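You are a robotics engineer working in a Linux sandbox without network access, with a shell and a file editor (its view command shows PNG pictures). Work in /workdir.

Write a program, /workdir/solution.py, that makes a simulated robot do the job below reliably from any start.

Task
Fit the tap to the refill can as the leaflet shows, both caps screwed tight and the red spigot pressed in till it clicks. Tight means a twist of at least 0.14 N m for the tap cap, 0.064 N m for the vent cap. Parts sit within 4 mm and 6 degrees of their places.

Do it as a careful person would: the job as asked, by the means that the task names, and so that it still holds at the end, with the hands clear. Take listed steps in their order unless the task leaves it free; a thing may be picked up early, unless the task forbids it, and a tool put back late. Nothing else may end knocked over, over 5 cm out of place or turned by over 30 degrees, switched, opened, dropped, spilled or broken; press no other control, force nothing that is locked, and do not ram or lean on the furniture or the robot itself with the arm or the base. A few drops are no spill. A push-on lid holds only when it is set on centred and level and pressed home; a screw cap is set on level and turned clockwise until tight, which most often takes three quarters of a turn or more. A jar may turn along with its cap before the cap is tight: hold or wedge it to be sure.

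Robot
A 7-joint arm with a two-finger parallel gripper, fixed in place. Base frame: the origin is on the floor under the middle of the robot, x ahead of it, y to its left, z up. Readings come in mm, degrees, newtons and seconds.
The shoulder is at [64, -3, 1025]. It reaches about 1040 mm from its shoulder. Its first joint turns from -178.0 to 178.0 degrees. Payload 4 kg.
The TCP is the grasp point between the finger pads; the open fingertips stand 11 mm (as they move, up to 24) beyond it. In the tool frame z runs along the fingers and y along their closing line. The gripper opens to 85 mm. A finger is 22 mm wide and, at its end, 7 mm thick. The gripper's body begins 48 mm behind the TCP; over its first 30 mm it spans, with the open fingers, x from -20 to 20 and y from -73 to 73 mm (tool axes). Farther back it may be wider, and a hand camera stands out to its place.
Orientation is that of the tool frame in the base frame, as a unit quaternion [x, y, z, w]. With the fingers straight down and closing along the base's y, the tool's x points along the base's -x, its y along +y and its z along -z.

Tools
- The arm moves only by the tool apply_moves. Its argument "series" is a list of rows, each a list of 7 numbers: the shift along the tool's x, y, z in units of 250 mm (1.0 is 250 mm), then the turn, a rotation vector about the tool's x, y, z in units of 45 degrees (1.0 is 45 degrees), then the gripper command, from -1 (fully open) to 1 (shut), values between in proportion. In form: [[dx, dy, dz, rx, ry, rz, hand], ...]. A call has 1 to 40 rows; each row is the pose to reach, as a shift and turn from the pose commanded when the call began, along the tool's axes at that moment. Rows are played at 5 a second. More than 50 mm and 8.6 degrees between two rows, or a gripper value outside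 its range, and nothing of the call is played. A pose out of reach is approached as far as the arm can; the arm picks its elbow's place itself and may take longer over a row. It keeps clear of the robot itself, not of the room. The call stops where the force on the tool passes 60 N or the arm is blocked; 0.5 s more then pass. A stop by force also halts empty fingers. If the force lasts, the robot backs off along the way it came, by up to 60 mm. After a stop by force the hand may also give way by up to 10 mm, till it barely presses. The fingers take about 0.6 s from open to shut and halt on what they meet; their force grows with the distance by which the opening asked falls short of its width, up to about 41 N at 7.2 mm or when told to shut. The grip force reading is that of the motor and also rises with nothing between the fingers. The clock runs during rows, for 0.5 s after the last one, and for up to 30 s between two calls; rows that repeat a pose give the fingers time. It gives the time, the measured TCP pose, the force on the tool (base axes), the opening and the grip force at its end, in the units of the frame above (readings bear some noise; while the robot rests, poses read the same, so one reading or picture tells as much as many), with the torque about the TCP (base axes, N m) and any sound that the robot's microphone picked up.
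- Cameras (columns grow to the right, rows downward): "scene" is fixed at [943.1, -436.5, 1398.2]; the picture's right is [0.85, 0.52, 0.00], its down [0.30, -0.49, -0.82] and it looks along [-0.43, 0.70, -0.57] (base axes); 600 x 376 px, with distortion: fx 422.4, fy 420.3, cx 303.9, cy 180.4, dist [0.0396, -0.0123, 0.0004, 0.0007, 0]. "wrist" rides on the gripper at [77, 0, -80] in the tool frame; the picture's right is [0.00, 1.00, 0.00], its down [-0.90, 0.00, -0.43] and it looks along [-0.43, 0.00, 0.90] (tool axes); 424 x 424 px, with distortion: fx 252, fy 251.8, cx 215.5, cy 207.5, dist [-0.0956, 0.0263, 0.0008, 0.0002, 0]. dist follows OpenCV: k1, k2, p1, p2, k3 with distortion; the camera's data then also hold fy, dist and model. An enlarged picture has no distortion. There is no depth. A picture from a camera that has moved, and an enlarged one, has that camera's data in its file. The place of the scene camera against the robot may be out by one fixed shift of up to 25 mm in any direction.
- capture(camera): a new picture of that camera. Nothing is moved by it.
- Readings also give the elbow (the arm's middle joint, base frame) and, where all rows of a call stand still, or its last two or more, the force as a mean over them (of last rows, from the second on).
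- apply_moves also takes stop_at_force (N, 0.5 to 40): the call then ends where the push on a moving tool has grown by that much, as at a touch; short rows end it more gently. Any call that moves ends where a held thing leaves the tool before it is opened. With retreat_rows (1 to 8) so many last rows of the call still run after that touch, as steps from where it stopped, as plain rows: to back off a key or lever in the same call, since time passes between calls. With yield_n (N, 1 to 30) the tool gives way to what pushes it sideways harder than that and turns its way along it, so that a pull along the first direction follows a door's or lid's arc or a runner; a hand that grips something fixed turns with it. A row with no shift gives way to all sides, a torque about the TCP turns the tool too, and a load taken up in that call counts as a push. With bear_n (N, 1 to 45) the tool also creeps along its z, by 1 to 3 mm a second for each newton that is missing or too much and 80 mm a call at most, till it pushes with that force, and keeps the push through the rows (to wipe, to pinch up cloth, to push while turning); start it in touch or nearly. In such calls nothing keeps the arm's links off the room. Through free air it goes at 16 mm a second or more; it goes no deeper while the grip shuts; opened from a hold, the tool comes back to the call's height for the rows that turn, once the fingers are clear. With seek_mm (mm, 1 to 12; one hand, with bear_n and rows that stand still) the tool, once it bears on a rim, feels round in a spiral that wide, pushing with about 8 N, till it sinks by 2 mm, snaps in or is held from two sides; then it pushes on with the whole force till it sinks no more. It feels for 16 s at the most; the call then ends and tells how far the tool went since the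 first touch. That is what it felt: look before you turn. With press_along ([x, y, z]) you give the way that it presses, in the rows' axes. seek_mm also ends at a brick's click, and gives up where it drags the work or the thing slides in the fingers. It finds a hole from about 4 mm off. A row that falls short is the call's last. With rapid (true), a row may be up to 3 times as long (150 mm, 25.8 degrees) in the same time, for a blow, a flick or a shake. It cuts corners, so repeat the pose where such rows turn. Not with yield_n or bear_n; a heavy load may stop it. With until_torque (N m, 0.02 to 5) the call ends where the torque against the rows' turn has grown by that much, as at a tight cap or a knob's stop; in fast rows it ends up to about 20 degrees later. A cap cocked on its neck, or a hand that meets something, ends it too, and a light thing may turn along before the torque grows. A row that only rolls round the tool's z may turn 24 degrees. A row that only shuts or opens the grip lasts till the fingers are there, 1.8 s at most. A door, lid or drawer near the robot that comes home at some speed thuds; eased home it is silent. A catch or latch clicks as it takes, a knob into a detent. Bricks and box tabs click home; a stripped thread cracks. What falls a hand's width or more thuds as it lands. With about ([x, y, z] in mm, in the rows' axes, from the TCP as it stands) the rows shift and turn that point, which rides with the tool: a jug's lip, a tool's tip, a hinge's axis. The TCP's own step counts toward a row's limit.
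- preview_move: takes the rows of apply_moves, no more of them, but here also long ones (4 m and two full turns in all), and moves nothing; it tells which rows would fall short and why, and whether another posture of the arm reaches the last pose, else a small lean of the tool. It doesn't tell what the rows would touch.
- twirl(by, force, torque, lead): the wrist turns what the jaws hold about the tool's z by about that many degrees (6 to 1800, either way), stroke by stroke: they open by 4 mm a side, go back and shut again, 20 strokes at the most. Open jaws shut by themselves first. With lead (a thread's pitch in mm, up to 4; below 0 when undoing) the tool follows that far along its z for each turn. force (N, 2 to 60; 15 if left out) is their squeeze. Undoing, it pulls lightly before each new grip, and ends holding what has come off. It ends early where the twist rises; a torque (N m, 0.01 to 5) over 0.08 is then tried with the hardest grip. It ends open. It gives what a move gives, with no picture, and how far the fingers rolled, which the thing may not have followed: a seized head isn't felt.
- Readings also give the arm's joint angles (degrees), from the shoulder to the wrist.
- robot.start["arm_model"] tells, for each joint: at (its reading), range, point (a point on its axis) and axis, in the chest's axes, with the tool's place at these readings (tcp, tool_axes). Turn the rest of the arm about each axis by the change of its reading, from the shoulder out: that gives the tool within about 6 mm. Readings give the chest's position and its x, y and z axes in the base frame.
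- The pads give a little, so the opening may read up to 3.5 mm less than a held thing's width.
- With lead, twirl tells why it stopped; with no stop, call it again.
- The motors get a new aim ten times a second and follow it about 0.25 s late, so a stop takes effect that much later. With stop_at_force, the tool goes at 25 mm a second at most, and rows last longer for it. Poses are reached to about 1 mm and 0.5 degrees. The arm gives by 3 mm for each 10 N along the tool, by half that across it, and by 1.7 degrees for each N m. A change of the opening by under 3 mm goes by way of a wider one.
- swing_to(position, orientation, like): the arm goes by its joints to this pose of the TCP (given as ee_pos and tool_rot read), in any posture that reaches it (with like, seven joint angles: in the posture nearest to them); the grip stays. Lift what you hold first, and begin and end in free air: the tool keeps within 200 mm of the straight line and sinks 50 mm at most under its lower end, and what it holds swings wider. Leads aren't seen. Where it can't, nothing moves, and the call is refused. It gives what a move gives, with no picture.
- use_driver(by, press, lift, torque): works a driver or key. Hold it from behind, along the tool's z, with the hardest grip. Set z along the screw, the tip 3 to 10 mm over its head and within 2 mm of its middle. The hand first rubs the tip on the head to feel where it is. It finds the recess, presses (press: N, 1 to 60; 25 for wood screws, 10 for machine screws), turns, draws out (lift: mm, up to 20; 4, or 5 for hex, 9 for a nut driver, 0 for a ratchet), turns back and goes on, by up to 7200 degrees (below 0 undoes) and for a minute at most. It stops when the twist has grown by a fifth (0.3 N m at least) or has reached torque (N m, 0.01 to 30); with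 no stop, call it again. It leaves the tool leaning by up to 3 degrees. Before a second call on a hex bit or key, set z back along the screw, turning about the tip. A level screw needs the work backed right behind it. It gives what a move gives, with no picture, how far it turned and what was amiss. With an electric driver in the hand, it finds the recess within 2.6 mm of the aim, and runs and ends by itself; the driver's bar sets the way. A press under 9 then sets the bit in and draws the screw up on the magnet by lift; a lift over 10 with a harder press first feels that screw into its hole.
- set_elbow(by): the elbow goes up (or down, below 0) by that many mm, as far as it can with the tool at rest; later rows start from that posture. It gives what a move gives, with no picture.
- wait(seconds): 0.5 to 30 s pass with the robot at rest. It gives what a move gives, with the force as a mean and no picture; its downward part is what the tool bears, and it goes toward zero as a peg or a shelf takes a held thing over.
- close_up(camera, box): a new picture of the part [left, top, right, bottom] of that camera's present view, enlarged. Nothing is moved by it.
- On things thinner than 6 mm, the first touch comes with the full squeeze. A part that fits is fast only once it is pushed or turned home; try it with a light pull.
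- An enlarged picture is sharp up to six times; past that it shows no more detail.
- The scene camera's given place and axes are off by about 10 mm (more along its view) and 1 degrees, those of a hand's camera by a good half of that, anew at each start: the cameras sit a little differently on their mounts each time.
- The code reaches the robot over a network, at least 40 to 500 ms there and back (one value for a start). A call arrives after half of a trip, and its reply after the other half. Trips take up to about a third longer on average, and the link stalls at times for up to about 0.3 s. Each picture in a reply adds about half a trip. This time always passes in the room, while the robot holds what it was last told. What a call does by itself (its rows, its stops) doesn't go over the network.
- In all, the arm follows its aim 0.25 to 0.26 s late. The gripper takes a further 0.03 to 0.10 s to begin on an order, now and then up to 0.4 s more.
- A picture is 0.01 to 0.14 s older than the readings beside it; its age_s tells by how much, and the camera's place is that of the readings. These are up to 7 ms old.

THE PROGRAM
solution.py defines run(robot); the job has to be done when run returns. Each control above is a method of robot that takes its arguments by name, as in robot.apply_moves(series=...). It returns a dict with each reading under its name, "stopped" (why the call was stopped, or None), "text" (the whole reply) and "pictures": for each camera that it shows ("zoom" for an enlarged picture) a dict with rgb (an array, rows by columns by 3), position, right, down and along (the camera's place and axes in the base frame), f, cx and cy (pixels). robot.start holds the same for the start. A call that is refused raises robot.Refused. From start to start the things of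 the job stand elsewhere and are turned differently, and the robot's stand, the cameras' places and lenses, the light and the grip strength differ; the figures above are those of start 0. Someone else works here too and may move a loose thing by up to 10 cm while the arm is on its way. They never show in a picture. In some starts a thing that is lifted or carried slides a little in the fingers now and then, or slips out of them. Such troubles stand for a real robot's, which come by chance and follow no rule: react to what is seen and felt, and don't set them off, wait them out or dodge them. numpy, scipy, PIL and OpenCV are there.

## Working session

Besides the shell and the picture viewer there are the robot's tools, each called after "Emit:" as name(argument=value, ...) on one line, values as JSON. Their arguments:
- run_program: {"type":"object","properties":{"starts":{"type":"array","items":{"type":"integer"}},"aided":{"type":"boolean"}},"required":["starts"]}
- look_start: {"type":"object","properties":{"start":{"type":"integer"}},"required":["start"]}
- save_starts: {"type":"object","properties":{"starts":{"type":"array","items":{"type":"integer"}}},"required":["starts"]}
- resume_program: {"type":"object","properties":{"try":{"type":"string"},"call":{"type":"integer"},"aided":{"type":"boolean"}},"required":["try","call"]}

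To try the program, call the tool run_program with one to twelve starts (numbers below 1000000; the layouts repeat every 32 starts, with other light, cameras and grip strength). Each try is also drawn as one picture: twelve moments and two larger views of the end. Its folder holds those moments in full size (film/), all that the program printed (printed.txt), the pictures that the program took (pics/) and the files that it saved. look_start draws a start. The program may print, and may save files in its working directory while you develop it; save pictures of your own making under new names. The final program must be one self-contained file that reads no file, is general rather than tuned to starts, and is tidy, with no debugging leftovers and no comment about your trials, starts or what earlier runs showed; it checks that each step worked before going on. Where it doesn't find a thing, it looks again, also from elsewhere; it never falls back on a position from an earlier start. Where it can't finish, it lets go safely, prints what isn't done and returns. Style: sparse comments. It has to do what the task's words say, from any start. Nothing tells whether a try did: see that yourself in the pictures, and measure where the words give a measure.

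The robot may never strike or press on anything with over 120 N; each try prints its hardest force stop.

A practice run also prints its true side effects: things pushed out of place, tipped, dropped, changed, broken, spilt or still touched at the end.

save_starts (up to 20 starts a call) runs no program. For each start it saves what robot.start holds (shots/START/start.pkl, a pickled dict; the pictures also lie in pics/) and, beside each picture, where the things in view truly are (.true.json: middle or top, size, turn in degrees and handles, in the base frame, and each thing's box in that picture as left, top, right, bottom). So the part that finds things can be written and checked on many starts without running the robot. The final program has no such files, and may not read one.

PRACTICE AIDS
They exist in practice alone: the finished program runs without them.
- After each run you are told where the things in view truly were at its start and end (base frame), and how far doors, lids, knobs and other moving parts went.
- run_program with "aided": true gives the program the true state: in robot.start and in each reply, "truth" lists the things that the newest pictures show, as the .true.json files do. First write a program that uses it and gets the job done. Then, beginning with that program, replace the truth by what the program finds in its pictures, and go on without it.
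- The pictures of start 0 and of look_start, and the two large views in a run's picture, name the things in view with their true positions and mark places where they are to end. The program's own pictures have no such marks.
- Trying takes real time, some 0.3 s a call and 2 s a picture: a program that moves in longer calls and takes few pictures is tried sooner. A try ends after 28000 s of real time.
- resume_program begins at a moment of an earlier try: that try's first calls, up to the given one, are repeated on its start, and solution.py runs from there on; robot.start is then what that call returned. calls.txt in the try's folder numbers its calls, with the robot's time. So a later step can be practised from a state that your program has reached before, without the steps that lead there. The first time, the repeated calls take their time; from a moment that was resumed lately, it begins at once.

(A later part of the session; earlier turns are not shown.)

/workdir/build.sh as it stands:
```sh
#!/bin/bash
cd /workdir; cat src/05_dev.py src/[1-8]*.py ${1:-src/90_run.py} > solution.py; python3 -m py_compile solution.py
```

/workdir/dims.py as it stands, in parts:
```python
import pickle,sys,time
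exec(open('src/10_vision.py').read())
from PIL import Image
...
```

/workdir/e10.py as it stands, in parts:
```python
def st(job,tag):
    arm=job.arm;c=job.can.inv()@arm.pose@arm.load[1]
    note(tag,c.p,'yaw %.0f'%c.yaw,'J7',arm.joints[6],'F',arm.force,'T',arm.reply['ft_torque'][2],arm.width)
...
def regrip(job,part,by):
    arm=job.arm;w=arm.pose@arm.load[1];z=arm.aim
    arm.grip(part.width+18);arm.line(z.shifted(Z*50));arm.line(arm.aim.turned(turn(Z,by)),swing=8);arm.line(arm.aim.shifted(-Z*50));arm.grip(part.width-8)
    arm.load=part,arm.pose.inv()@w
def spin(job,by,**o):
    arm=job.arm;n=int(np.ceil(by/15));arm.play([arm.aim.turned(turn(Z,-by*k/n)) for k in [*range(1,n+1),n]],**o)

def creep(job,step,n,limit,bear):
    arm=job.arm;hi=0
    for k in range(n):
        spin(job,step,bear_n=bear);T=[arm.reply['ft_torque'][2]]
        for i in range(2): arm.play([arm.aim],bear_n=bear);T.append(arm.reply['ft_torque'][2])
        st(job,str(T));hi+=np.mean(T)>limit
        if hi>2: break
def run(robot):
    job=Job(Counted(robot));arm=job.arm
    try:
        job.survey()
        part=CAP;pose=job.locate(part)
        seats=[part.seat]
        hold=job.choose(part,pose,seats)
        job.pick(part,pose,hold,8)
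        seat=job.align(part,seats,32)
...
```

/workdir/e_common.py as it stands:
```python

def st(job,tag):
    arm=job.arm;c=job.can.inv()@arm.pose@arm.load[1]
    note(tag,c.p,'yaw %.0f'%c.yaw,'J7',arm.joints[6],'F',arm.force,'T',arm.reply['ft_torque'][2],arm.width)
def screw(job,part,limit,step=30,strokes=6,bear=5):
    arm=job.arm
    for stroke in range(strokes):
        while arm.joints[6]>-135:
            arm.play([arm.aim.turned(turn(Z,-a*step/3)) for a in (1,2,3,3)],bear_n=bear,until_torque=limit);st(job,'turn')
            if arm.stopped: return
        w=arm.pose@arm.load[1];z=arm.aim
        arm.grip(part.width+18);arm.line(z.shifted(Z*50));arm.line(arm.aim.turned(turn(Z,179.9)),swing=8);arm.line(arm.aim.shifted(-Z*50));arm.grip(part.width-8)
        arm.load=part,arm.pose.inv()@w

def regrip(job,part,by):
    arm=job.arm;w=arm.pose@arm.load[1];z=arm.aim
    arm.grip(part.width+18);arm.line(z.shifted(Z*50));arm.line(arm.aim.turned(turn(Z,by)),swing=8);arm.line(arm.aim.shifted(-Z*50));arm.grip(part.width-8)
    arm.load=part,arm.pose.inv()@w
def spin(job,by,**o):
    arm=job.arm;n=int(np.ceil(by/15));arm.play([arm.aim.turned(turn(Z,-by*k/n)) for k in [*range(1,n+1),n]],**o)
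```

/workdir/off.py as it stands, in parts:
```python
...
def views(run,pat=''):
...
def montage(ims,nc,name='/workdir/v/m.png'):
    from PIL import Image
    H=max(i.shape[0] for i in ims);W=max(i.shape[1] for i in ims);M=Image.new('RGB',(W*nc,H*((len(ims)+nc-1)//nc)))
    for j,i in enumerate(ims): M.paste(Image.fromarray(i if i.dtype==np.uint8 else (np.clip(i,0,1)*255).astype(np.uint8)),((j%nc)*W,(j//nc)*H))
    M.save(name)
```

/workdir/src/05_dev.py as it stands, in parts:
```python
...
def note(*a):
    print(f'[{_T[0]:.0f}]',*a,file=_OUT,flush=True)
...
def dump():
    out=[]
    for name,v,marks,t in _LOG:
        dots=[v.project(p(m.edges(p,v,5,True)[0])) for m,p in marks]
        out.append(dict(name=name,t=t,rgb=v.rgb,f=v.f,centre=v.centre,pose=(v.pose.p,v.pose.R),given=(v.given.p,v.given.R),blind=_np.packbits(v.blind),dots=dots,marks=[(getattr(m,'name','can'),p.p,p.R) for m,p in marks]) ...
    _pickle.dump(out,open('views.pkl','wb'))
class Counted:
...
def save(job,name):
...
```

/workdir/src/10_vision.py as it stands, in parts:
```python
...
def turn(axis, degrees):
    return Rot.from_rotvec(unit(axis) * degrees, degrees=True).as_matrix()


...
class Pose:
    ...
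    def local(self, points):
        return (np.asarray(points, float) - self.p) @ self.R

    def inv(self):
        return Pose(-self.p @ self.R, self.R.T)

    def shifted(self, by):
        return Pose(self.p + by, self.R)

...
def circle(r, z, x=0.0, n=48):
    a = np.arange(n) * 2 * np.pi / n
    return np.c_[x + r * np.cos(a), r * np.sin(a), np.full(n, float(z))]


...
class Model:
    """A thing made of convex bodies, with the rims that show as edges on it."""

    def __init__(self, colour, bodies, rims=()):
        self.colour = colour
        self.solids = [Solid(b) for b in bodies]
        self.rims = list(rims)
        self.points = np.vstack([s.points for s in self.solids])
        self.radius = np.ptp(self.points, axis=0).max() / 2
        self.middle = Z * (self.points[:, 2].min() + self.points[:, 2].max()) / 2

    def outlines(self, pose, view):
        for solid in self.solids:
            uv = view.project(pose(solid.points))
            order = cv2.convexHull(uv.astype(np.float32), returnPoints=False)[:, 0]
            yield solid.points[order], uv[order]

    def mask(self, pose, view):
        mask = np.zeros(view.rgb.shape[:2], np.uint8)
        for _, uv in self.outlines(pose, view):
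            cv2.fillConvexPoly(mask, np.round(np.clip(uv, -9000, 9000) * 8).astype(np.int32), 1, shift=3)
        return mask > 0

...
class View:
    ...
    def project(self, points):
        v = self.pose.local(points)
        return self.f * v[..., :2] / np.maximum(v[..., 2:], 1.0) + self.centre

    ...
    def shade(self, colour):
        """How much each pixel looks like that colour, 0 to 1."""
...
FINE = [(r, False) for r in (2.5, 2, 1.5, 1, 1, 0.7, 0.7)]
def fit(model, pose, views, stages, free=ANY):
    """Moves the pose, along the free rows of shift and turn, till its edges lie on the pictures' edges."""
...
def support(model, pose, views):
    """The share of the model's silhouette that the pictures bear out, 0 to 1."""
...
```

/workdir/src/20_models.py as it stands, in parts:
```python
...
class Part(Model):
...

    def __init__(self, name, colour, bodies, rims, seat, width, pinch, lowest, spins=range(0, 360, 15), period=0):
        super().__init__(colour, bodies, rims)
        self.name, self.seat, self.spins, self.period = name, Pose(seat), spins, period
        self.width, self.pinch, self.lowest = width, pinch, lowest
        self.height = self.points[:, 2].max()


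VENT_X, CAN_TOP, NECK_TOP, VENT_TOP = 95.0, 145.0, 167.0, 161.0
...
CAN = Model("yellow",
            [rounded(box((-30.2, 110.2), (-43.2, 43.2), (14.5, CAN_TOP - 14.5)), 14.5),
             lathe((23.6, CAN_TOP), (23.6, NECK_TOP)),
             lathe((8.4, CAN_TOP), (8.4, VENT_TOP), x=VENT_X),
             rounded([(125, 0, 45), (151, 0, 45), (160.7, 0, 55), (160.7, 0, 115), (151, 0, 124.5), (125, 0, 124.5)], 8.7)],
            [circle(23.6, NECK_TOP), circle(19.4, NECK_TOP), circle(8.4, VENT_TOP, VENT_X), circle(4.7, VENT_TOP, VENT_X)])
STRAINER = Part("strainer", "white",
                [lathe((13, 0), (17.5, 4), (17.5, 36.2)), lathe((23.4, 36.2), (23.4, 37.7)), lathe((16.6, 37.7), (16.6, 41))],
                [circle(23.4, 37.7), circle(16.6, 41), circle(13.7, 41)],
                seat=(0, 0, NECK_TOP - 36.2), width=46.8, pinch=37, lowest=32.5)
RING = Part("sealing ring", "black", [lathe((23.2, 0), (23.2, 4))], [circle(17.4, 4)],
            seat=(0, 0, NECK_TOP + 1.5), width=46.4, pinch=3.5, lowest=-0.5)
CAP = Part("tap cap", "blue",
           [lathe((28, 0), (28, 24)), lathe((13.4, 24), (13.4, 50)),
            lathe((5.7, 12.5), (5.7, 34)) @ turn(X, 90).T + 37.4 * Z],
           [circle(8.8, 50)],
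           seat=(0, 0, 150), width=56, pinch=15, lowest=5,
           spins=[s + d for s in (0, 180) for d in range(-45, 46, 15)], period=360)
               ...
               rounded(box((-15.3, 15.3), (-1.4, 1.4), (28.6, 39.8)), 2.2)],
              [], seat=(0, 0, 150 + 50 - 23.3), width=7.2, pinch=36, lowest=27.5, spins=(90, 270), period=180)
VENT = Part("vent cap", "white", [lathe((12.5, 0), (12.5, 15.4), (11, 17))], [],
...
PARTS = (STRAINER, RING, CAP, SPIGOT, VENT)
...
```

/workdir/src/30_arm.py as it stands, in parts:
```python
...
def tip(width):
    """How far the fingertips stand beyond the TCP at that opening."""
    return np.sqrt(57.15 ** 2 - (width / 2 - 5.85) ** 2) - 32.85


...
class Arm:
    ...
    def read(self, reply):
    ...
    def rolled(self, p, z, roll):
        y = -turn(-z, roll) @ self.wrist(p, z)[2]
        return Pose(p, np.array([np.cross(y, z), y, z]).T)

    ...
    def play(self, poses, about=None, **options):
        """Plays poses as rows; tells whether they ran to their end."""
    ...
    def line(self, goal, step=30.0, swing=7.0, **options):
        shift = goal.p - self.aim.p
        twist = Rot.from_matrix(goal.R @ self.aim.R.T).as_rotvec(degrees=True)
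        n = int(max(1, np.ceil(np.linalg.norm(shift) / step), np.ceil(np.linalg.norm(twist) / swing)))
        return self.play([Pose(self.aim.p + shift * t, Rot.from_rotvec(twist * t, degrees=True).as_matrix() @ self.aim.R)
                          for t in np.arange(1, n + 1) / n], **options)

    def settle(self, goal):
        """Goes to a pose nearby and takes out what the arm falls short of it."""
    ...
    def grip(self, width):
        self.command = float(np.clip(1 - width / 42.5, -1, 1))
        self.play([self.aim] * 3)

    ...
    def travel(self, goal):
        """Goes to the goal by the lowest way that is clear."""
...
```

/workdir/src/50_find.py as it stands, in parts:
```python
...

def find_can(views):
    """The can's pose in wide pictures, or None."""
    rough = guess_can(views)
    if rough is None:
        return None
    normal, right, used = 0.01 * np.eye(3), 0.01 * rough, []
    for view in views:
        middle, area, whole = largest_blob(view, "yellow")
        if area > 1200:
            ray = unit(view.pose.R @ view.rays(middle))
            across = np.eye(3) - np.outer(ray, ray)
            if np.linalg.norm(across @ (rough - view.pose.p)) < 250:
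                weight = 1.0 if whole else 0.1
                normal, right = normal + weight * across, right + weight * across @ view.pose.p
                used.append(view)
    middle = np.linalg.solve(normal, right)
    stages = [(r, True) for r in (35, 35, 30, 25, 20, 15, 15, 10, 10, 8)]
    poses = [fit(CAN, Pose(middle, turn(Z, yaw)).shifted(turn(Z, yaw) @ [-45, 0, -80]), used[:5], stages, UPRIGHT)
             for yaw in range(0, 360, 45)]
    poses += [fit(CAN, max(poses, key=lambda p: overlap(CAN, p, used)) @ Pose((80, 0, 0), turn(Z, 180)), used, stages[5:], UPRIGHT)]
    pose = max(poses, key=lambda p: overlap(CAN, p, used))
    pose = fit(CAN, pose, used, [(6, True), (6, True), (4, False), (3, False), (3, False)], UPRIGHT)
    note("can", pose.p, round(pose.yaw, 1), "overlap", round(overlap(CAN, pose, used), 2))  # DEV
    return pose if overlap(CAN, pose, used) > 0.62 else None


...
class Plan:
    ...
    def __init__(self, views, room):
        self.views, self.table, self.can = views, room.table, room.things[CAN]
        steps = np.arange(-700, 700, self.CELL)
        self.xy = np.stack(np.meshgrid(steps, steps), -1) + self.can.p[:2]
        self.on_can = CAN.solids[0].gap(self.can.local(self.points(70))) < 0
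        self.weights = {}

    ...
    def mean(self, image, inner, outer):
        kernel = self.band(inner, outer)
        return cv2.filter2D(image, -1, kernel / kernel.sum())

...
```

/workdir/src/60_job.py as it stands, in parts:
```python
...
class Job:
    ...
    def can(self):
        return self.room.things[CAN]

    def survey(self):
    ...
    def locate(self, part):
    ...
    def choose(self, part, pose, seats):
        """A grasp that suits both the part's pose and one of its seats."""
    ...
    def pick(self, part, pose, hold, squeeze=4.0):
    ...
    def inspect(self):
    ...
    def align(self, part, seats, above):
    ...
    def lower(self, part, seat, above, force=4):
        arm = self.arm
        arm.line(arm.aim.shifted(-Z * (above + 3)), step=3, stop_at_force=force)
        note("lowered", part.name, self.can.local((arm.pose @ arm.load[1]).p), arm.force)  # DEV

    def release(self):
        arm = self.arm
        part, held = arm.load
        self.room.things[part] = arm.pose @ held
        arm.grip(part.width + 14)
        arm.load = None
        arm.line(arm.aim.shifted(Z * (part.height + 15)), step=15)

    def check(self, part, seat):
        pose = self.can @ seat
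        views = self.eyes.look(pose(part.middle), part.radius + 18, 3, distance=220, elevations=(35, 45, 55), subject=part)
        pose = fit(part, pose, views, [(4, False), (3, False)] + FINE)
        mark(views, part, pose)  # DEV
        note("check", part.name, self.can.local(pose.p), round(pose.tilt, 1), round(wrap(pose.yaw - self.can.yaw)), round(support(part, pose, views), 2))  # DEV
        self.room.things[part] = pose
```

```bash
cd /workdir && grep -v "travel\|candidate" runs/014*/notes.txt | cut -c1-400 | sed 's/ F \[.*\] T/ T/' | tail -n +12
```

```text
[83] in hand [0.64 0.67 0.36] [-0.13 -0.45 -1.52] sup 1.0 54.8
[91] in hand [0.86 0.7  0.19] [-0.13 -0.46 -0.35] sup 1.0 54.8
[91] can again [ 1.04 -0.06  0.  ] -0.04 0.86
[94] !! ['line', 'lower'] stopped in row 8: the force on the tool changed by as much as was asked; the commanded pos 
[94] lowered tap cap [  0.09   0.17 163.23] [-0.2  0.   1. ]
[94] set [  0.09   0.17 163.23] yaw -0 J7 -21.4 T 0.01 54.8
[98] t [  0.94   0.69 161.63] yaw -118 J7 -127.5 T -0.02 54.8
[114] t [  0.5   -0.05 158.93] yaw 68 J7 -121.4 T 0.05 54.4
[130] t [  1.1    0.66 156.33] yaw -111 J7 -120.5 T 0.03 54.5
[146] t [  0.45  -0.46 153.73] yaw 69 J7 -120.3 T 0.03 53.9
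[158] !! ['spin', 'run'] stopped in row 3: the torque grew by the amount asked; the commanded pose is now the measu 
[158] t [ -0.24  -0.97 153.43] yaw 49 J7 22.0 T -0.13 54.2
[171] [0.02, 0.0, -0.03] [ -0.29  -0.92 153.32] yaw 44 J7 168.2 T -0.03 53.9
[174] [0.03, 0.03, -0.02] [ -0.37  -0.87 153.32] yaw 39 J7 163.1 T -0.02 53.9
[177] [0.13, 0.14, 0.14] [ -0.42  -0.8  153.22] yaw 34 J7 158.7 T 0.14 53.9
[179] [0.28, 0.28, 0.27] [ -0.43  -0.77 153.22] yaw 29 J7 154.2 T 0.27 53.9
[182] [0.4, 0.36, 0.32] [ -0.3   -1.02 153.22] yaw 24 J7 149.3 T 0.32 53.9
[184] [0.42, 0.39, 0.38] [ -0.64  -0.83 153.22] yaw 19 J7 144.7 T 0.38 53.9
[187] [0.5, 0.43, 0.44] [ -1.32  -1.17 153.22] yaw 14 J7 139.9 T 0.44 53.9
[190] [0.52, 0.46, 0.44] [ -1.37  -0.64 153.22] yaw 9 J7 135.4 T 0.44 53.9
[192] [0.56, 0.49, 0.48] [ -2.1   -0.91 153.13] yaw 4 J7 130.4 T 0.48 53.9
[195] [0.6, 0.54, 0.51] [ -1.89  -0.54 153.13] yaw -0 J7 126.1 T 0.51 53.9
[197] [0.57, 0.54, 0.57] [ -2.1   -0.06 153.03] yaw -5 J7 121.3 T 0.57 53.9
[201] [{'name': 'tap cap', 'centre': [333.0, 530.0, 919.0], 'size': [57.0, 62.0, 50.0], 'yaw': -36.0, 'tilt': 0, 'foot_top_z': [894.0, 944.0]}, {'name': 'vent cap', 'centre': [493.0, 186.0, 748.0], 'size': [25.0, 25.0, 17.0], 'yaw': -129.0, 'tilt': 0, 'foot_top_z': [740.0, 757.0]}]
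[218]     hollow 0.96 -0.0
[218]     hollow 0.81 0.01
[218]     hollow 0.84 0.01
[218]   recognise vent cap [493.02 186.53 748.45] tilt 1.2 yaw 7 sup 0.89 ov 0.77
[218] grasp vent cap spin 330 lean 0 gap 4.1
[226] hover [0.4  0.01 0.  ] 0.98
[227] down [ 0.14  1.14 -0.16] None
[229] gripped 24.6 32.8
[229] in hand [0.78 0.08 0.26] [0.18 0.5  0.91] sup 0.98 24.6
[230] in hand [ 0.69 -0.04  0.52] [-0.88 -0.37 -0.21] sup 1.0 24.6
[244] can [336.49 533.93 737.92] -32.98 sup 0.18
[244] SAVED vent call 132
[249] in hand [ 1.07 -0.06  0.02] [-0.35  0.5   0.85] sup 1.0 24.6
[249] can again [-0.15 -0.01  0.  ] -0.73 0.05
[252] !! ['line', 'lower'] stopped in row 9: the force on the tool changed by as much as was asked; the commanded pos 
[252] lowered vent cap [ 95.34  -0.16 147.14] [ 0.4 -1.1  0.6]
[252] set [ 95.34  -0.16 147.14] yaw 165 J7 142.9 T -0.02 24.6
[254] !! ['screw', 'run'] stopped in row 4: the torque grew by the amount asked; the commanded pose is now the measu 
[254] turn [101.13  -0.12 147.14] yaw 122 J7 104.5 T 0.0 24.6
[254] SAVED venttight call 139
[257] [-0.01, -0.02, -0.02] [101.27   0.56 147.24] yaw 118 J7 100.8 T -0.02 24.6
[260] [0.0, 0.03, 0.05] [101.78   0.64 147.14] yaw 114 J7 97.3 T 0.05 24.6
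[262] [0.01, -0.03, -0.02] [102.1    0.44 147.14] yaw 110 J7 93.4 T -0.02 24.6
[265] [-0.03, 0.03, 0.04] [101.58   0.53 147.14] yaw 107 J7 90.3 T 0.04 24.6
[267] [0.02, 0.03, -0.01] [101.43   0.37 147.14] yaw 103 J7 86.5 T -0.01 24.6
[270] [0.02, 0.01, 0.02] [101.48   0.01 147.24] yaw 99 J7 82.9 T 0.02 24.6
[273] [0.0, 0.0, 0.01] [101.64   0.12 147.34] yaw 95 J7 79.1 T 0.01 24.6
[275] [0.02, -0.02, 0.0] [101.91  -0.13 147.25] yaw 91 J7 75.2 T 0.0 24.6
[278] [0.08, 0.01, 0.0] [102.09   0.42 147.34] yaw 86 J7 71.5 T 0.0 24.6
[280] [0.0, 0.02, 0.01] [102.42   0.28 147.34] yaw 82 J7 67.8 T 0.01 24.6
[305] check vent cap [100.82  -4.69 147.04] 0.3 77 0.83
```

```bash
cd /workdir
python3 - <<'E'
s=open('e10.py').read()
s=s[:s.index('def run(robot)')]
open('e_common.py','w').write(s)
open('e11.py','w').write(s+'''
def tr(job):
    r=job.robot.capture(camera='wrist');note([(t['name'],t['centre'],t['foot_top_z']) for t in r.get('truth',{}) if t['name'] in('strainer cup','sealing ring','tap cap')])
def centre(job,z):
    arm=job.arm
    for roll in (-45,45):
        t=arm.rolled(job.can((0,0,z+tip(47))),-Z,roll)
        arm.command=1-62/42.5;arm.travel(t.shifted(Z*25));arm.settle(t);arm.grip(44);note('centre',arm.width,arm.force);arm.grip(62);arm.line(t.shifted(Z*25))
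def press(job,z,w):
    arm=job.arm
    t=arm.rolled(job.can((0,0,z+tip(w))),-Z,0)
    arm.command=1-w/42.5;arm.travel(t.shifted(Z*8));arm.line(t.shifted(-Z*4),step=2,stop_at_force=2)
    for f in (3,10,20,35,3):
        arm.play([arm.aim]*6,bear_n=f);note('press',f,job.can.local(arm.pose.p)[2]-tip(arm.width),arm.force,arm.width)
    arm.line(t.shifted(Z*25))
def run(robot):
    job=Job(Counted(robot));arm=job.arm
    try:
        job.survey()
        for part,above in ((STRAINER,48),(RING,14)):
            pose=job.locate(part)
            seats=[part.seat@Pose(R=turn(Z,a)) for a in range(0,360,15)]
            hold=job.choose(part,pose,seats)
            job.pick(part,pose,hold)
            seat=job.align(part,seats,above)
            job.lower(part,seat,above)
            job.release()
            job.check(part,seat.shifted(Z*0.8));tr(job)
            centre(job,160)
            press(job,173,26 if part is STRAINER else 37)
            job.check(part,seat.shifted(Z*0.8));tr(job)
        part=CAP;pose=job.locate(part)
        seats=[part.seat]
        hold=job.choose(part,pose,seats)
        job.pick(part,pose,hold,8)
        seat=job.align(part,seats,32)
        arm.load=part,job.inspect()
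        save(job,'cap')
        job.lower(part,seat,32)
        st(job,'set')
        done=0
        while done<660:
            by=min(660-done,arm.joints[6]+140);spin(job,by,bear_n=5,until_torque=0.25);done+=by;st(job,'t');regrip(job,part,179.9)
        save(job,'near')
        creep(job,5,24,0.4,12)
        job.release()
        job.check(part,job.can.inv()@job.room.things[CAP]);tr(job)
    finally: dump()
''')
E
./build.sh e11.py
```

```text
(no output)
```

Emit:
run_program(starts=[9], aided=true)

```text
start 9: the program ran to its end; ended at 469 s after 274 calls; force stops 0; side effects: none; picture: runs/015_start9/film.png
truly, at the start (base frame, mm): refill can middle [392.0, 498.0, 823.0], turned -32.0 degrees; strainer cup middle [712.0, 146.0, 761.0], turned 73.0 degrees; sealing ring middle [532.0, 238.0, 764.0], turned -45.0 degrees; tap cap middle [529.0, 389.0, 765.0], turned -64.0 degrees; tap spigot middle [636.0, 334.0, 771.0], turned 4.0 degrees; vent cap middle [493.0, 186.0, 748.0], turned -129.0 degrees
truly, at the end (base frame, mm): refill can middle [368.0, 481.0, 823.0], turned -35.0 degrees; strainer cup middle [717.0, 91.0, 761.0], turned 73.0 degrees; tap cap middle [332.0, 725.0, 762.0], turned 51.0 degrees; tap spigot middle [636.0, 334.0, 771.0], turned 4.0 degrees; vent cap middle [493.0, 186.0, 748.0], turned -129.0 degrees; tap parts board middle [605.0, 251.0, 758.0], turned -45.0 degrees; tap leaflet middle [724.0, 453.0, 873.0], turned -48.0 degrees
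```

```bash
cd /workdir && grep -v "travel\|candidate\|!! .'line'" runs/015*/notes.txt | cut -c1-300 | sed 's/ F \[.*\] T/ T/' | tail -n +12
```

```text
[79] in hand [0.34 0.23 0.18] [-1.43 -1.77  1.76] sup 0.1 43.3
[88] in hand [-1.27  1.37  1.67] [ 1.1  -0.17  1.46] sup 0.21 43.3
[88] can again [0.5  0.26 0.  ] -0.04 0.95
[92] lowered strainer [ -0.33   0.17 135.86] [ 0.2 -0.5  1. ]
[107] check strainer [ -0.09   0.27 129.46] 0.6 85 0.75
[107] [('strainer cup', [717.0, 91.0, 761.0], [740.0, 781.0]), ('sealing ring', [532.0, 238.0, 764.0], [762.0, 766.0]), ('tap cap', [529.0, 389.0, 765.0], [740.0, 790.0])]
[114] centre 46.7 [ 0.04 -0.53  0.12]
[124] centre 46.8 [1.2  0.68 0.66]
[132] press 3 167.5537693353785 [-0.35 -0.78  2.36] 25.5
[134] press 10 167.48473477689444 [-1.13 -2.35  8.76] 26.0
[136] press 20 166.48435762912095 [-4.79 -3.69 17.86] 27.5
[138] press 35 137.1539280876496 [-7.01  0.88 15.48] 34.2
[140] press 3 137.1539280876496 [-4.47  3.92  5.03] 34.2
[158] check strainer [  5.13   3.56 130.44] 8.0 89 0.19
[158] [('strainer cup', [717.0, 91.0, 761.0], [740.0, 781.0]), ('sealing ring', [532.0, 238.0, 764.0], [762.0, 766.0]), ('tap cap', [529.0, 389.0, 765.0], [740.0, 790.0])]
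[172]   recognise sealing ring [532.53 237.85 763.31] tilt 1.4 yaw 9 sup 0.83 ov 0.47
[172] grasp sealing ring spin 240 lean 0 gap 7.9
[179] hover [0.39 0.09 0.  ] 0.97
[180] down [-0.58  0.18 -0.41] None
[182] gripped 46.7 16.2
[182] in hand [-0.01  0.36 -0.09] [-2.65 -1.09  2.57] sup 1.0 46.7
[183] in hand [-0.31  0.34  0.42] [-2.72 -1.88  0.1 ] sup 0.94 46.7
[189] in hand [-0.23  0.36  0.29] [-2.53 -1.66 -0.8 ] sup 0.96 46.7
[189] can again [0.26 1.16 0.  ] 1.32 0.59
[191] lowered sealing ring [ -0.21  -0.02 168.24] [1.  0.7 1.2]
[233] check sealing ring [ -0.22  -1.24 165.67] 15.7 69 0.38
[233] [('strainer cup', [717.0, 91.0, 761.0], [740.0, 781.0]), ('sealing ring', [336.0, 531.0, 903.0], [880.0, 926.0]), ('tap cap', [529.0, 389.0, 765.0], [740.0, 790.0])]
[251] centre 45.9 [-0.37 -5.77 19.58]
[262] centre 46.2 [ 9.06  2.39 22.  ]
[270] press 3 159.8456113283683 [ 0.07 -0.16 -0.16] 37.8
[272] press 10 135.3456113283683 [ 0.03  0.06 -0.22] 37.8
[274] press 20 123.96916048509976 [-2.01 -1.05 10.5 ] 38.0
[276] press 35 121.440948057988 [-5.32 -2.67 29.86] 38.6
[278] press 3 123.25330846237196 [-2.04  4.32 10.72] 37.0
[291] check sealing ring [ -0.09   0.75 170.9 ] 3.8 77 0.21
[291] [('strainer cup', [717.0, 91.0, 761.0], [740.0, 781.0]), ('sealing ring', [250.0, 613.0, 742.0], [740.0, 744.0]), ('tap cap', [529.0, 389.0, 765.0], [740.0, 790.0])]
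[309]   recognise tap cap [532.92 390.48 763.52] tilt 0.2 yaw -64 sup 0.66 ov 0.94
[309] grasp tap cap spin -30 lean 0 gap 7.5
[318] hover [ 0.18 -0.05  0.  ] 0.66
[321] down [-0.12 -0.78 -0.95] None
[323] gripped 56.8 32.9
[323] in hand [ 0.4   0.46 -0.17] [ 0.31 -0.61 -2.01] sup 0.9 56.8
[325] in hand [ 0.57  0.38 -0.35] [ 0.41 -0.67 -2.33] sup 1.0 56.8
[330] in hand [ 0.59  0.42 -0.22] [ 0.36 -0.49 -2.4 ] sup 0.97 56.8
[330] can again [-0.26 -0.63  0.  ] 2.64 0.22
[330] in hand [ 0.6   0.42 -0.25] [ 0.35 -0.55 -2.75] sup 0.95 56.8
[330] SAVED cap call 167
[332] lowered tap cap [  0.09  -0.03 166.81] [-1.  -0.4  1.1]
[332] set [  0.09  -0.03 166.81] yaw 3 J7 -44.8 T 0.0 56.8
[336] t [  0.93  -0.21 166.51] yaw -93 J7 -129.9 T 0.01 56.8
[337] !! ['grip', 'regrip']  {'heard': 'thud'}
[353] !! ['spin', 'run'] stopped in row 11: the torque grew by the amount asked; the commanded pose is now the meas 
[353] t [  3.     0.41 144.  ] yaw 116 J7 -100.8 T -0.02 48.8
[364] !! ['spin', 'run'] stopped in row 3: the torque grew by the amount asked; the commanded pose is now the measu 
[364] t [  4.87   1.05 144.6 ] yaw 95 J7 43.1 T -0.03 44.6
[377] !! ['spin', 'run'] stopped in row 2: the torque grew by the amount asked; the commanded pose is now the measu 
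[377] t [  7.17   3.28 145.5 ] yaw 77 J7 156.2 T 0.01 51.0
[384] SAVED near call 192
[387] [-0.03, 0.03, -0.04] [  7.62   3.04 142.09] yaw 73 J7 168.5 T -0.04 47.9
[390] [0.07, 0.05, 0.05] [  9.35   2.92 142.3 ] yaw 68 J7 163.8 T 0.05 47.0
[393] [0.11, 0.12, 0.14] [  9.88   2.59 142.4 ] yaw 63 J7 158.9 T 0.14 46.8
[395] [0.11, 0.15, 0.14] [ 10.41   3.36 142.1 ] yaw 57 J7 154.0 T 0.14 47.4
[398] [0.15, 0.21, 0.18] [ 10.82   4.25 142.31] yaw 53 J7 149.2 T 0.18 47.4
[401] [0.19, 0.19, 0.19] [ 11.79   4.83 142.01] yaw 48 J7 144.5 T 0.19 47.3
[402] !! ['spin', 'creep'] stopped in row 2: the held thing left the tool; the commanded pose is now the measured one 
[403] [0.03, 0.0, 0.01] [ 12.04   5.45 142.  ] yaw 43 J7 140.4 T 0.01 49.2
[406] [0.11, 0.09, 0.09] [ 13.61   7.08 141.91] yaw 38 J7 135.8 T 0.09 48.8
[409] [0.31, 0.27, 0.26] [ 14.71   7.87 141.9 ] yaw 33 J7 131.4 T 0.26 49.2
[412] [0.37, 0.34, 0.34] [ 16.21   8.47 141.9 ] yaw 28 J7 126.6 T 0.34 49.2
[414] [0.38, 0.36, 0.37] [ 16.97   7.96 141.71] yaw 23 J7 121.7 T 0.37 49.5
[417] [0.25, 0.27, 0.26] [ 16.79   7.43 141.81] yaw 18 J7 117.0 T 0.26 49.0
[420] [0.28, 0.32, 0.32] [ 17.37   7.49 141.9 ] yaw 13 J7 112.3 T 0.32 49.0
[422] [0.33, 0.3, 0.29] [ 17.56   6.67 141.91] yaw 8 J7 107.4 T 0.29 49.0
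[425] [0.33, 0.3, 0.35] [ 17.22   6.37 141.81] yaw 3 J7 102.5 T 0.35 49.0
[427] [0.29, 0.32, 0.27] [ 17.31   5.99 141.81] yaw -2 J7 97.9 T 0.27 49.0
[430] [0.28, 0.32, 0.28] [ 17.79   6.07 142.01] yaw -7 J7 92.8 T 0.28 49.0
[433] [0.29, 0.32, 0.3] [ 18.04   5.77 141.92] yaw -12 J7 88.4 T 0.3 49.0
[435] [0.3, 0.27, 0.27] [ 16.21   5.25 141.72] yaw -17 J7 83.4 T 0.27 49.1
[438] [0.35, 0.3, 0.32] [ 18.2    5.26 141.91] yaw -22 J7 78.8 T 0.32 49.1
[439] !! ['spin', 'creep'] stopped in row 2: the held thing left the tool; the commanded pose is now the measured one 
[441] [0.11, 0.08, 0.03] [ 17.17   5.47 141.81] yaw -27 J7 74.4 T 0.03 49.1
[443] [0.06, 0.05, 0.1] [ 19.45   4.46 141.43] yaw -32 J7 70.1 T 0.1 49.1
[446] [0.19, 0.22, 0.18] [ 21.55   4.9  141.33] yaw -37 J7 65.8 T 0.18 49.1
[448] [0.31, 0.36, 0.34] [ 23.69   4.5  141.43] yaw -42 J7 61.5 T 0.34 49.3
[469] check tap cap [ 25.32   3.7  142.48] 3.2 -48 0.14
[469] [('strainer cup', [717.0, 91.0, 761.0], [740.0, 781.0]), ('sealing ring', [250.0, 613.0, 742.0], [740.0, 744.0]), ('tap cap', [332.0, 725.0, 762.0], [718.0, 806.0])]
```

```bash
cd /workdir
python3 - <<'E'
p='src/20_models.py';s=open(p).read()
s=s.replace('''seat=(0, 0, NECK_TOP - 36.2), width=46.8, pinch=37, lowest=32.5)
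''','''seat=(0, 0, 131.5), width=46.8, pinch=37, lowest=33)
FLANGE = Model("white", [solid.points for solid in STRAINER.solids[1:]], STRAINER.rims, hole=circle(13.7, 41))
''')
s=s.replace('''[circle(17.4, 4)],
            seat=(0, 0, NECK_TOP + 1.5), width=46.4, pinch=3.5, lowest=-0.5)''','''[circle(17.4, 4)],
            seat=(0, 0, 169.3), width=46.4, pinch=3.5, lowest=-1.5, hole=circle(17.4, 4))''')
s=s.replace("seat=(0, 0, 150), width=56","seat=(0, 0, 153), width=56").replace("150 + 50 - 23.3","153 + 50 - 23.3")
s=s.replace("spins=range(0, 360, 15), period=0):\n        super().__init__(colour, bodies, rims)","spins=range(0, 360, 15), period=0,\n                 hole=None):\n        super().__init__(colour, bodies, rims, hole)")
open(p,'w').write(s)
p='src/10_vision.py';s=open(p).read()
s=s.replace('''    def __init__(self, colour, bodies, rims=()):
        self.colour = colour
''','''    def __init__(self, colour, bodies, rims=(), hole=None):
        self.colour, self.hole = colour, hole
''')
s=s.replace('''        for _, uv in self.outlines(pose, view):
            cv2.fillConvexPoly(mask, np.round(np.clip(uv, -9000, 9000) * 8).astype(np.int32), 1, shift=3)
''','''        patches = [(uv, 1) for _, uv in self.outlines(pose, view)]
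        if self.hole is not None:
            patches.append((view.project(pose(self.hole)), 0))
        for uv, value in patches:
            cv2.fillConvexPoly(mask, np.round(np.clip(uv, -9000, 9000) * 8).astype(np.int32), value, shift=3)
''')
open(p,'w').write(s)
p='src/50_find.py';s=open(p).read()
s=s.replace('''def find_can(views):''','''def share(model, pose, views):
    """How much of the model's patch in the pictures has its colour, 0 to 1."""
    shades = np.concatenate([view.shade(model.colour)[model.mask(pose, view) & ~view.blind] for view in views])
    return float(shades.mean()) if len(shades) > 100 else 0.0


def find_can(views):''')
open(p,'w').write(s)
E
cat > t3.py <<'E'
exec(open('/workdir/off.py').read())
M={p.name:p for p in PARTS};M['can']=CAN
for run in (7,11,14,15):
    for v in views(run):
        for n,p,R in v.marks[-1:]:
            m=M[n];m=FLANGE if m is STRAINER and 'check' in v.name else m
            print(run,v.i,v.name[-12:],n[:6],'%.2f %.2f'%(support(m,Pose(p,R),[v]),share(m,Pose(p,R),[v])),end=' | ')
    print()
vs=views(7)[29:32];can=Pose([336.9,533.58,738.92],turn(Z,-32.23))
for st in (FINE,[(3,True),(2,True),(2,True),(1.5,True)],[(3,True),(2,True),(2,True),(1.5,True),(0.7,False),(0.7,False)]):
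    p=fit(RING,can@RING.seat,vs,st);print(can.local(p.p),p.tilt,support(RING,p,vs),share(RING,p,vs))
montage([v.shade('black') for v in vs]+[v.shade('white') for v in vs],6)
E
python3 t3.py
```

```text
7 7 <measure_can can 0.95 0.87 | 7 8 <measure_can can 0.88 0.96 | 7 9 <measure_can can 0.90 0.84 | 7 10 look<locate strain 1.00 0.99 | 7 11 look<locate strain 0.96 0.95 | 7 12 look<locate strain 0.81 0.83 | 7 13 pick<run strain 0.94 0.90 | 7 14 inspect<pick strain 0.99 0.89 | 7 15 inspect<pick strain 0.83 0.89 | 7 16 nspect<align strain 0.93 0.62 | 7 17 align<run can 0.93 0.63 | 7 18 look<check strain 0.96 0.95 | 7 19 look<check strain 0.78 0.94 | 7 20 look<check strain 1.00 0.95 | 7 21 look<locate sealin 0.78 0.98 | 7 22 look<locate sealin 0.92 0.94 | 7 23 look<locate sealin 0.94 0.93 | 7 24 pick<run sealin 0.97 0.96 | 7 25 inspect<pick sealin 0.81 0.94 | 7 26 inspect<pick sealin 0.94 0.95 | 7 27 nspect<align sealin 0.90 0.98 | 7 28 align<run can 0.83 0.63 | 7 29 look<check sealin 0.74 0.80 | 7 30 look<check sealin 0.33 0.95 | 7 31 look<check sealin 0.49 0.80 | 
11 7 <measure_can can 0.87 0.88 | 11 8 <measure_can can 0.83 0.96 | 11 9 <measure_can can 0.92 0.84 | 11 10 look<locate strain 1.00 1.00 | 11 11 look<locate strain 0.95 0.96 | 11 12 look<locate strain 1.00 0.97 | 11 13 pick<run strain 0.97 0.91 | 11 14 inspect<pick strain 0.99 0.88 | 11 15 inspect<pick strain 0.78 0.88 | 11 16 nspect<align strain 0.99 0.69 | 11 17 align<run can 1.00 0.88 | 11 18 look<locate sealin 0.94 0.99 | 11 19 look<locate sealin 1.00 0.95 | 11 20 look<locate sealin 1.00 0.94 | 11 21 pick<run sealin 0.99 0.96 | 11 22 inspect<pick sealin 1.00 0.94 | 11 23 inspect<pick sealin 0.85 0.94 | 11 24 nspect<align sealin 0.96 0.94 | 11 25 align<run can 0.99 0.94 | 11 26 look<locate tap ca 0.58 0.96 | 11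 27 look<locate tap ca 0.76 0.93 | 11 28 look<locate tap ca 0.71 0.98 | 11 29 pick<run tap ca 0.65 0.97 | 11 30 inspect<pick tap ca 0.94 0.96 | 11 31 inspect<pick tap ca 0.98 0.95 | 11 32 nspect<align tap ca 0.93 0.94 | 11 33 align<run can 0.99 0.94 | 11 34 look<check tap ca 0.82 0.80 | 11 35 look<check tap ca 0.61 0.91 | 11 36 look<check tap ca 0.80 0.92 | 
14 7 <measure_can can 0.95 0.87 | 14 8 <measure_can can 0.92 0.96 | 14 9 <measure_can can 0.88 0.84 | 14 10 look<locate tap ca 0.62 0.97 | 14 11 look<locate tap ca 0.81 0.93 | 14 12 look<locate tap ca 0.88 0.75 | 14 13 pick<run tap ca 0.88 0.78 | 14 14 inspect<pick tap ca 0.92 0.78 | 14 15 inspect<pick tap ca 1.00 0.76 | 14 16 nspect<align tap ca 1.00 0.71 | 14 17 align<run can 0.86 0.74 | 14 18 look<locate vent c 0.93 0.94 | 14 19 look<locate vent c 0.84 0.68 | 14 20 look<locate vent c 0.89 0.83 | 14 21 pick<run vent c 0.98 0.75 | 14 22 inspect<pick vent c 0.98 0.67 | 14 23 inspect<pick vent c 1.00 0.70 | 14 24 <measure_can can 0.17 0.38 | 14 25 <measure_can can 0.21 0.66 | 14 26 <measure_can can 0.13 0.73 | 14 27 nspect<align vent c 1.00 0.82 | 14 28 align<run can 0.05 0.72 | 14 29 look<check vent c 1.00 0.67 | 14 30 look<check vent c 0.81 0.60 | 14 31 look<check vent c 0.69 0.84 | 
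15 7 <measure_can can 0.94 0.87 | 15 8 <measure_can can 0.92 0.96 | 15 9 <measure_can can 0.90 0.84 | 15 10 look<locate strain 1.00 0.99 | 15 11 look<locate strain 0.89 0.95 | 15 12 look<locate strain 0.72 0.97 | 15 13 pick<run strain 0.06 0.00 | 15 14 inspect<pick strain 0.03 0.00 | 15 15 inspect<pick strain 0.10 0.10 | 15 16 nspect<align strain 0.21 0.00 | 15 17 align<run can 0.95 0.87 | 15 18 look<check strain 0.96 0.00 | 15 19 look<check strain 0.94 0.00 | 15 20 look<check strain 0.54 0.00 | 15 21 look<check strain 0.13 0.12 | 15 22 look<check strain 0.26 0.00 | 15 23 look<check strain 0.13 0.00 | 15 24 look<locate sealin 0.91 0.99 | 15 25 look<locate sealin 0.56 0.91 | 15 26 look<locate sealin 1.00 0.94 | 15 27 pick<run sealin 0.97 0.97 | 15 28 inspect<pick sealin 1.00 0.96 | 15 29 inspect<pick sealin 0.94 0.95 | 15 30 nspect<align sealin 0.96 0.92 | 15 31 align<run can 0.59 0.51 | 15 32 look<check sealin 0.15 0.23 | 15 33 look<check sealin 0.77 0.86 | 15 34 look<check sealin 0.15 0.35 | 15 35 look<check sealin 0.20 0.02 | 15 36 look<check sealin 0.31 0.00 | 15 37 look<check sealin 0.13 0.02 | 15 38 look<locate tap ca 0.50 0.93 | 15 39 look<locate tap ca 0.73 0.95 | 15 40 look<locate tap ca 0.77 0.97 | 15 41 pick<run tap ca 0.66 0.79 | 15 42 inspect<pick tap ca 0.90 0.77 | 15 43 inspect<pick tap ca 1.00 0.75 | 15 44 nspect<align tap ca 0.97 0.68 | 15 45 align<run can 0.22 0.58 | 15 46 inspect<run tap ca 0.95 0.68 | 15 47 look<check tap ca 0.25 0.00 | 15 48 look<check tap ca 0.06 0.00 | 15 49 look<check tap ca 0.10 0.00 | 
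[ -0.05   0.36 170.48] 3.093949482346997 0.7773972602739726 0.9392664432525635
[ -0.02   0.65 170.58] 1.5258321283825176 0.7431506849315068 0.9446589350700378
[ -0.05   0.61 170.6 ] 3.1291662411209993 0.7808219178082192 0.9489904046058655
```

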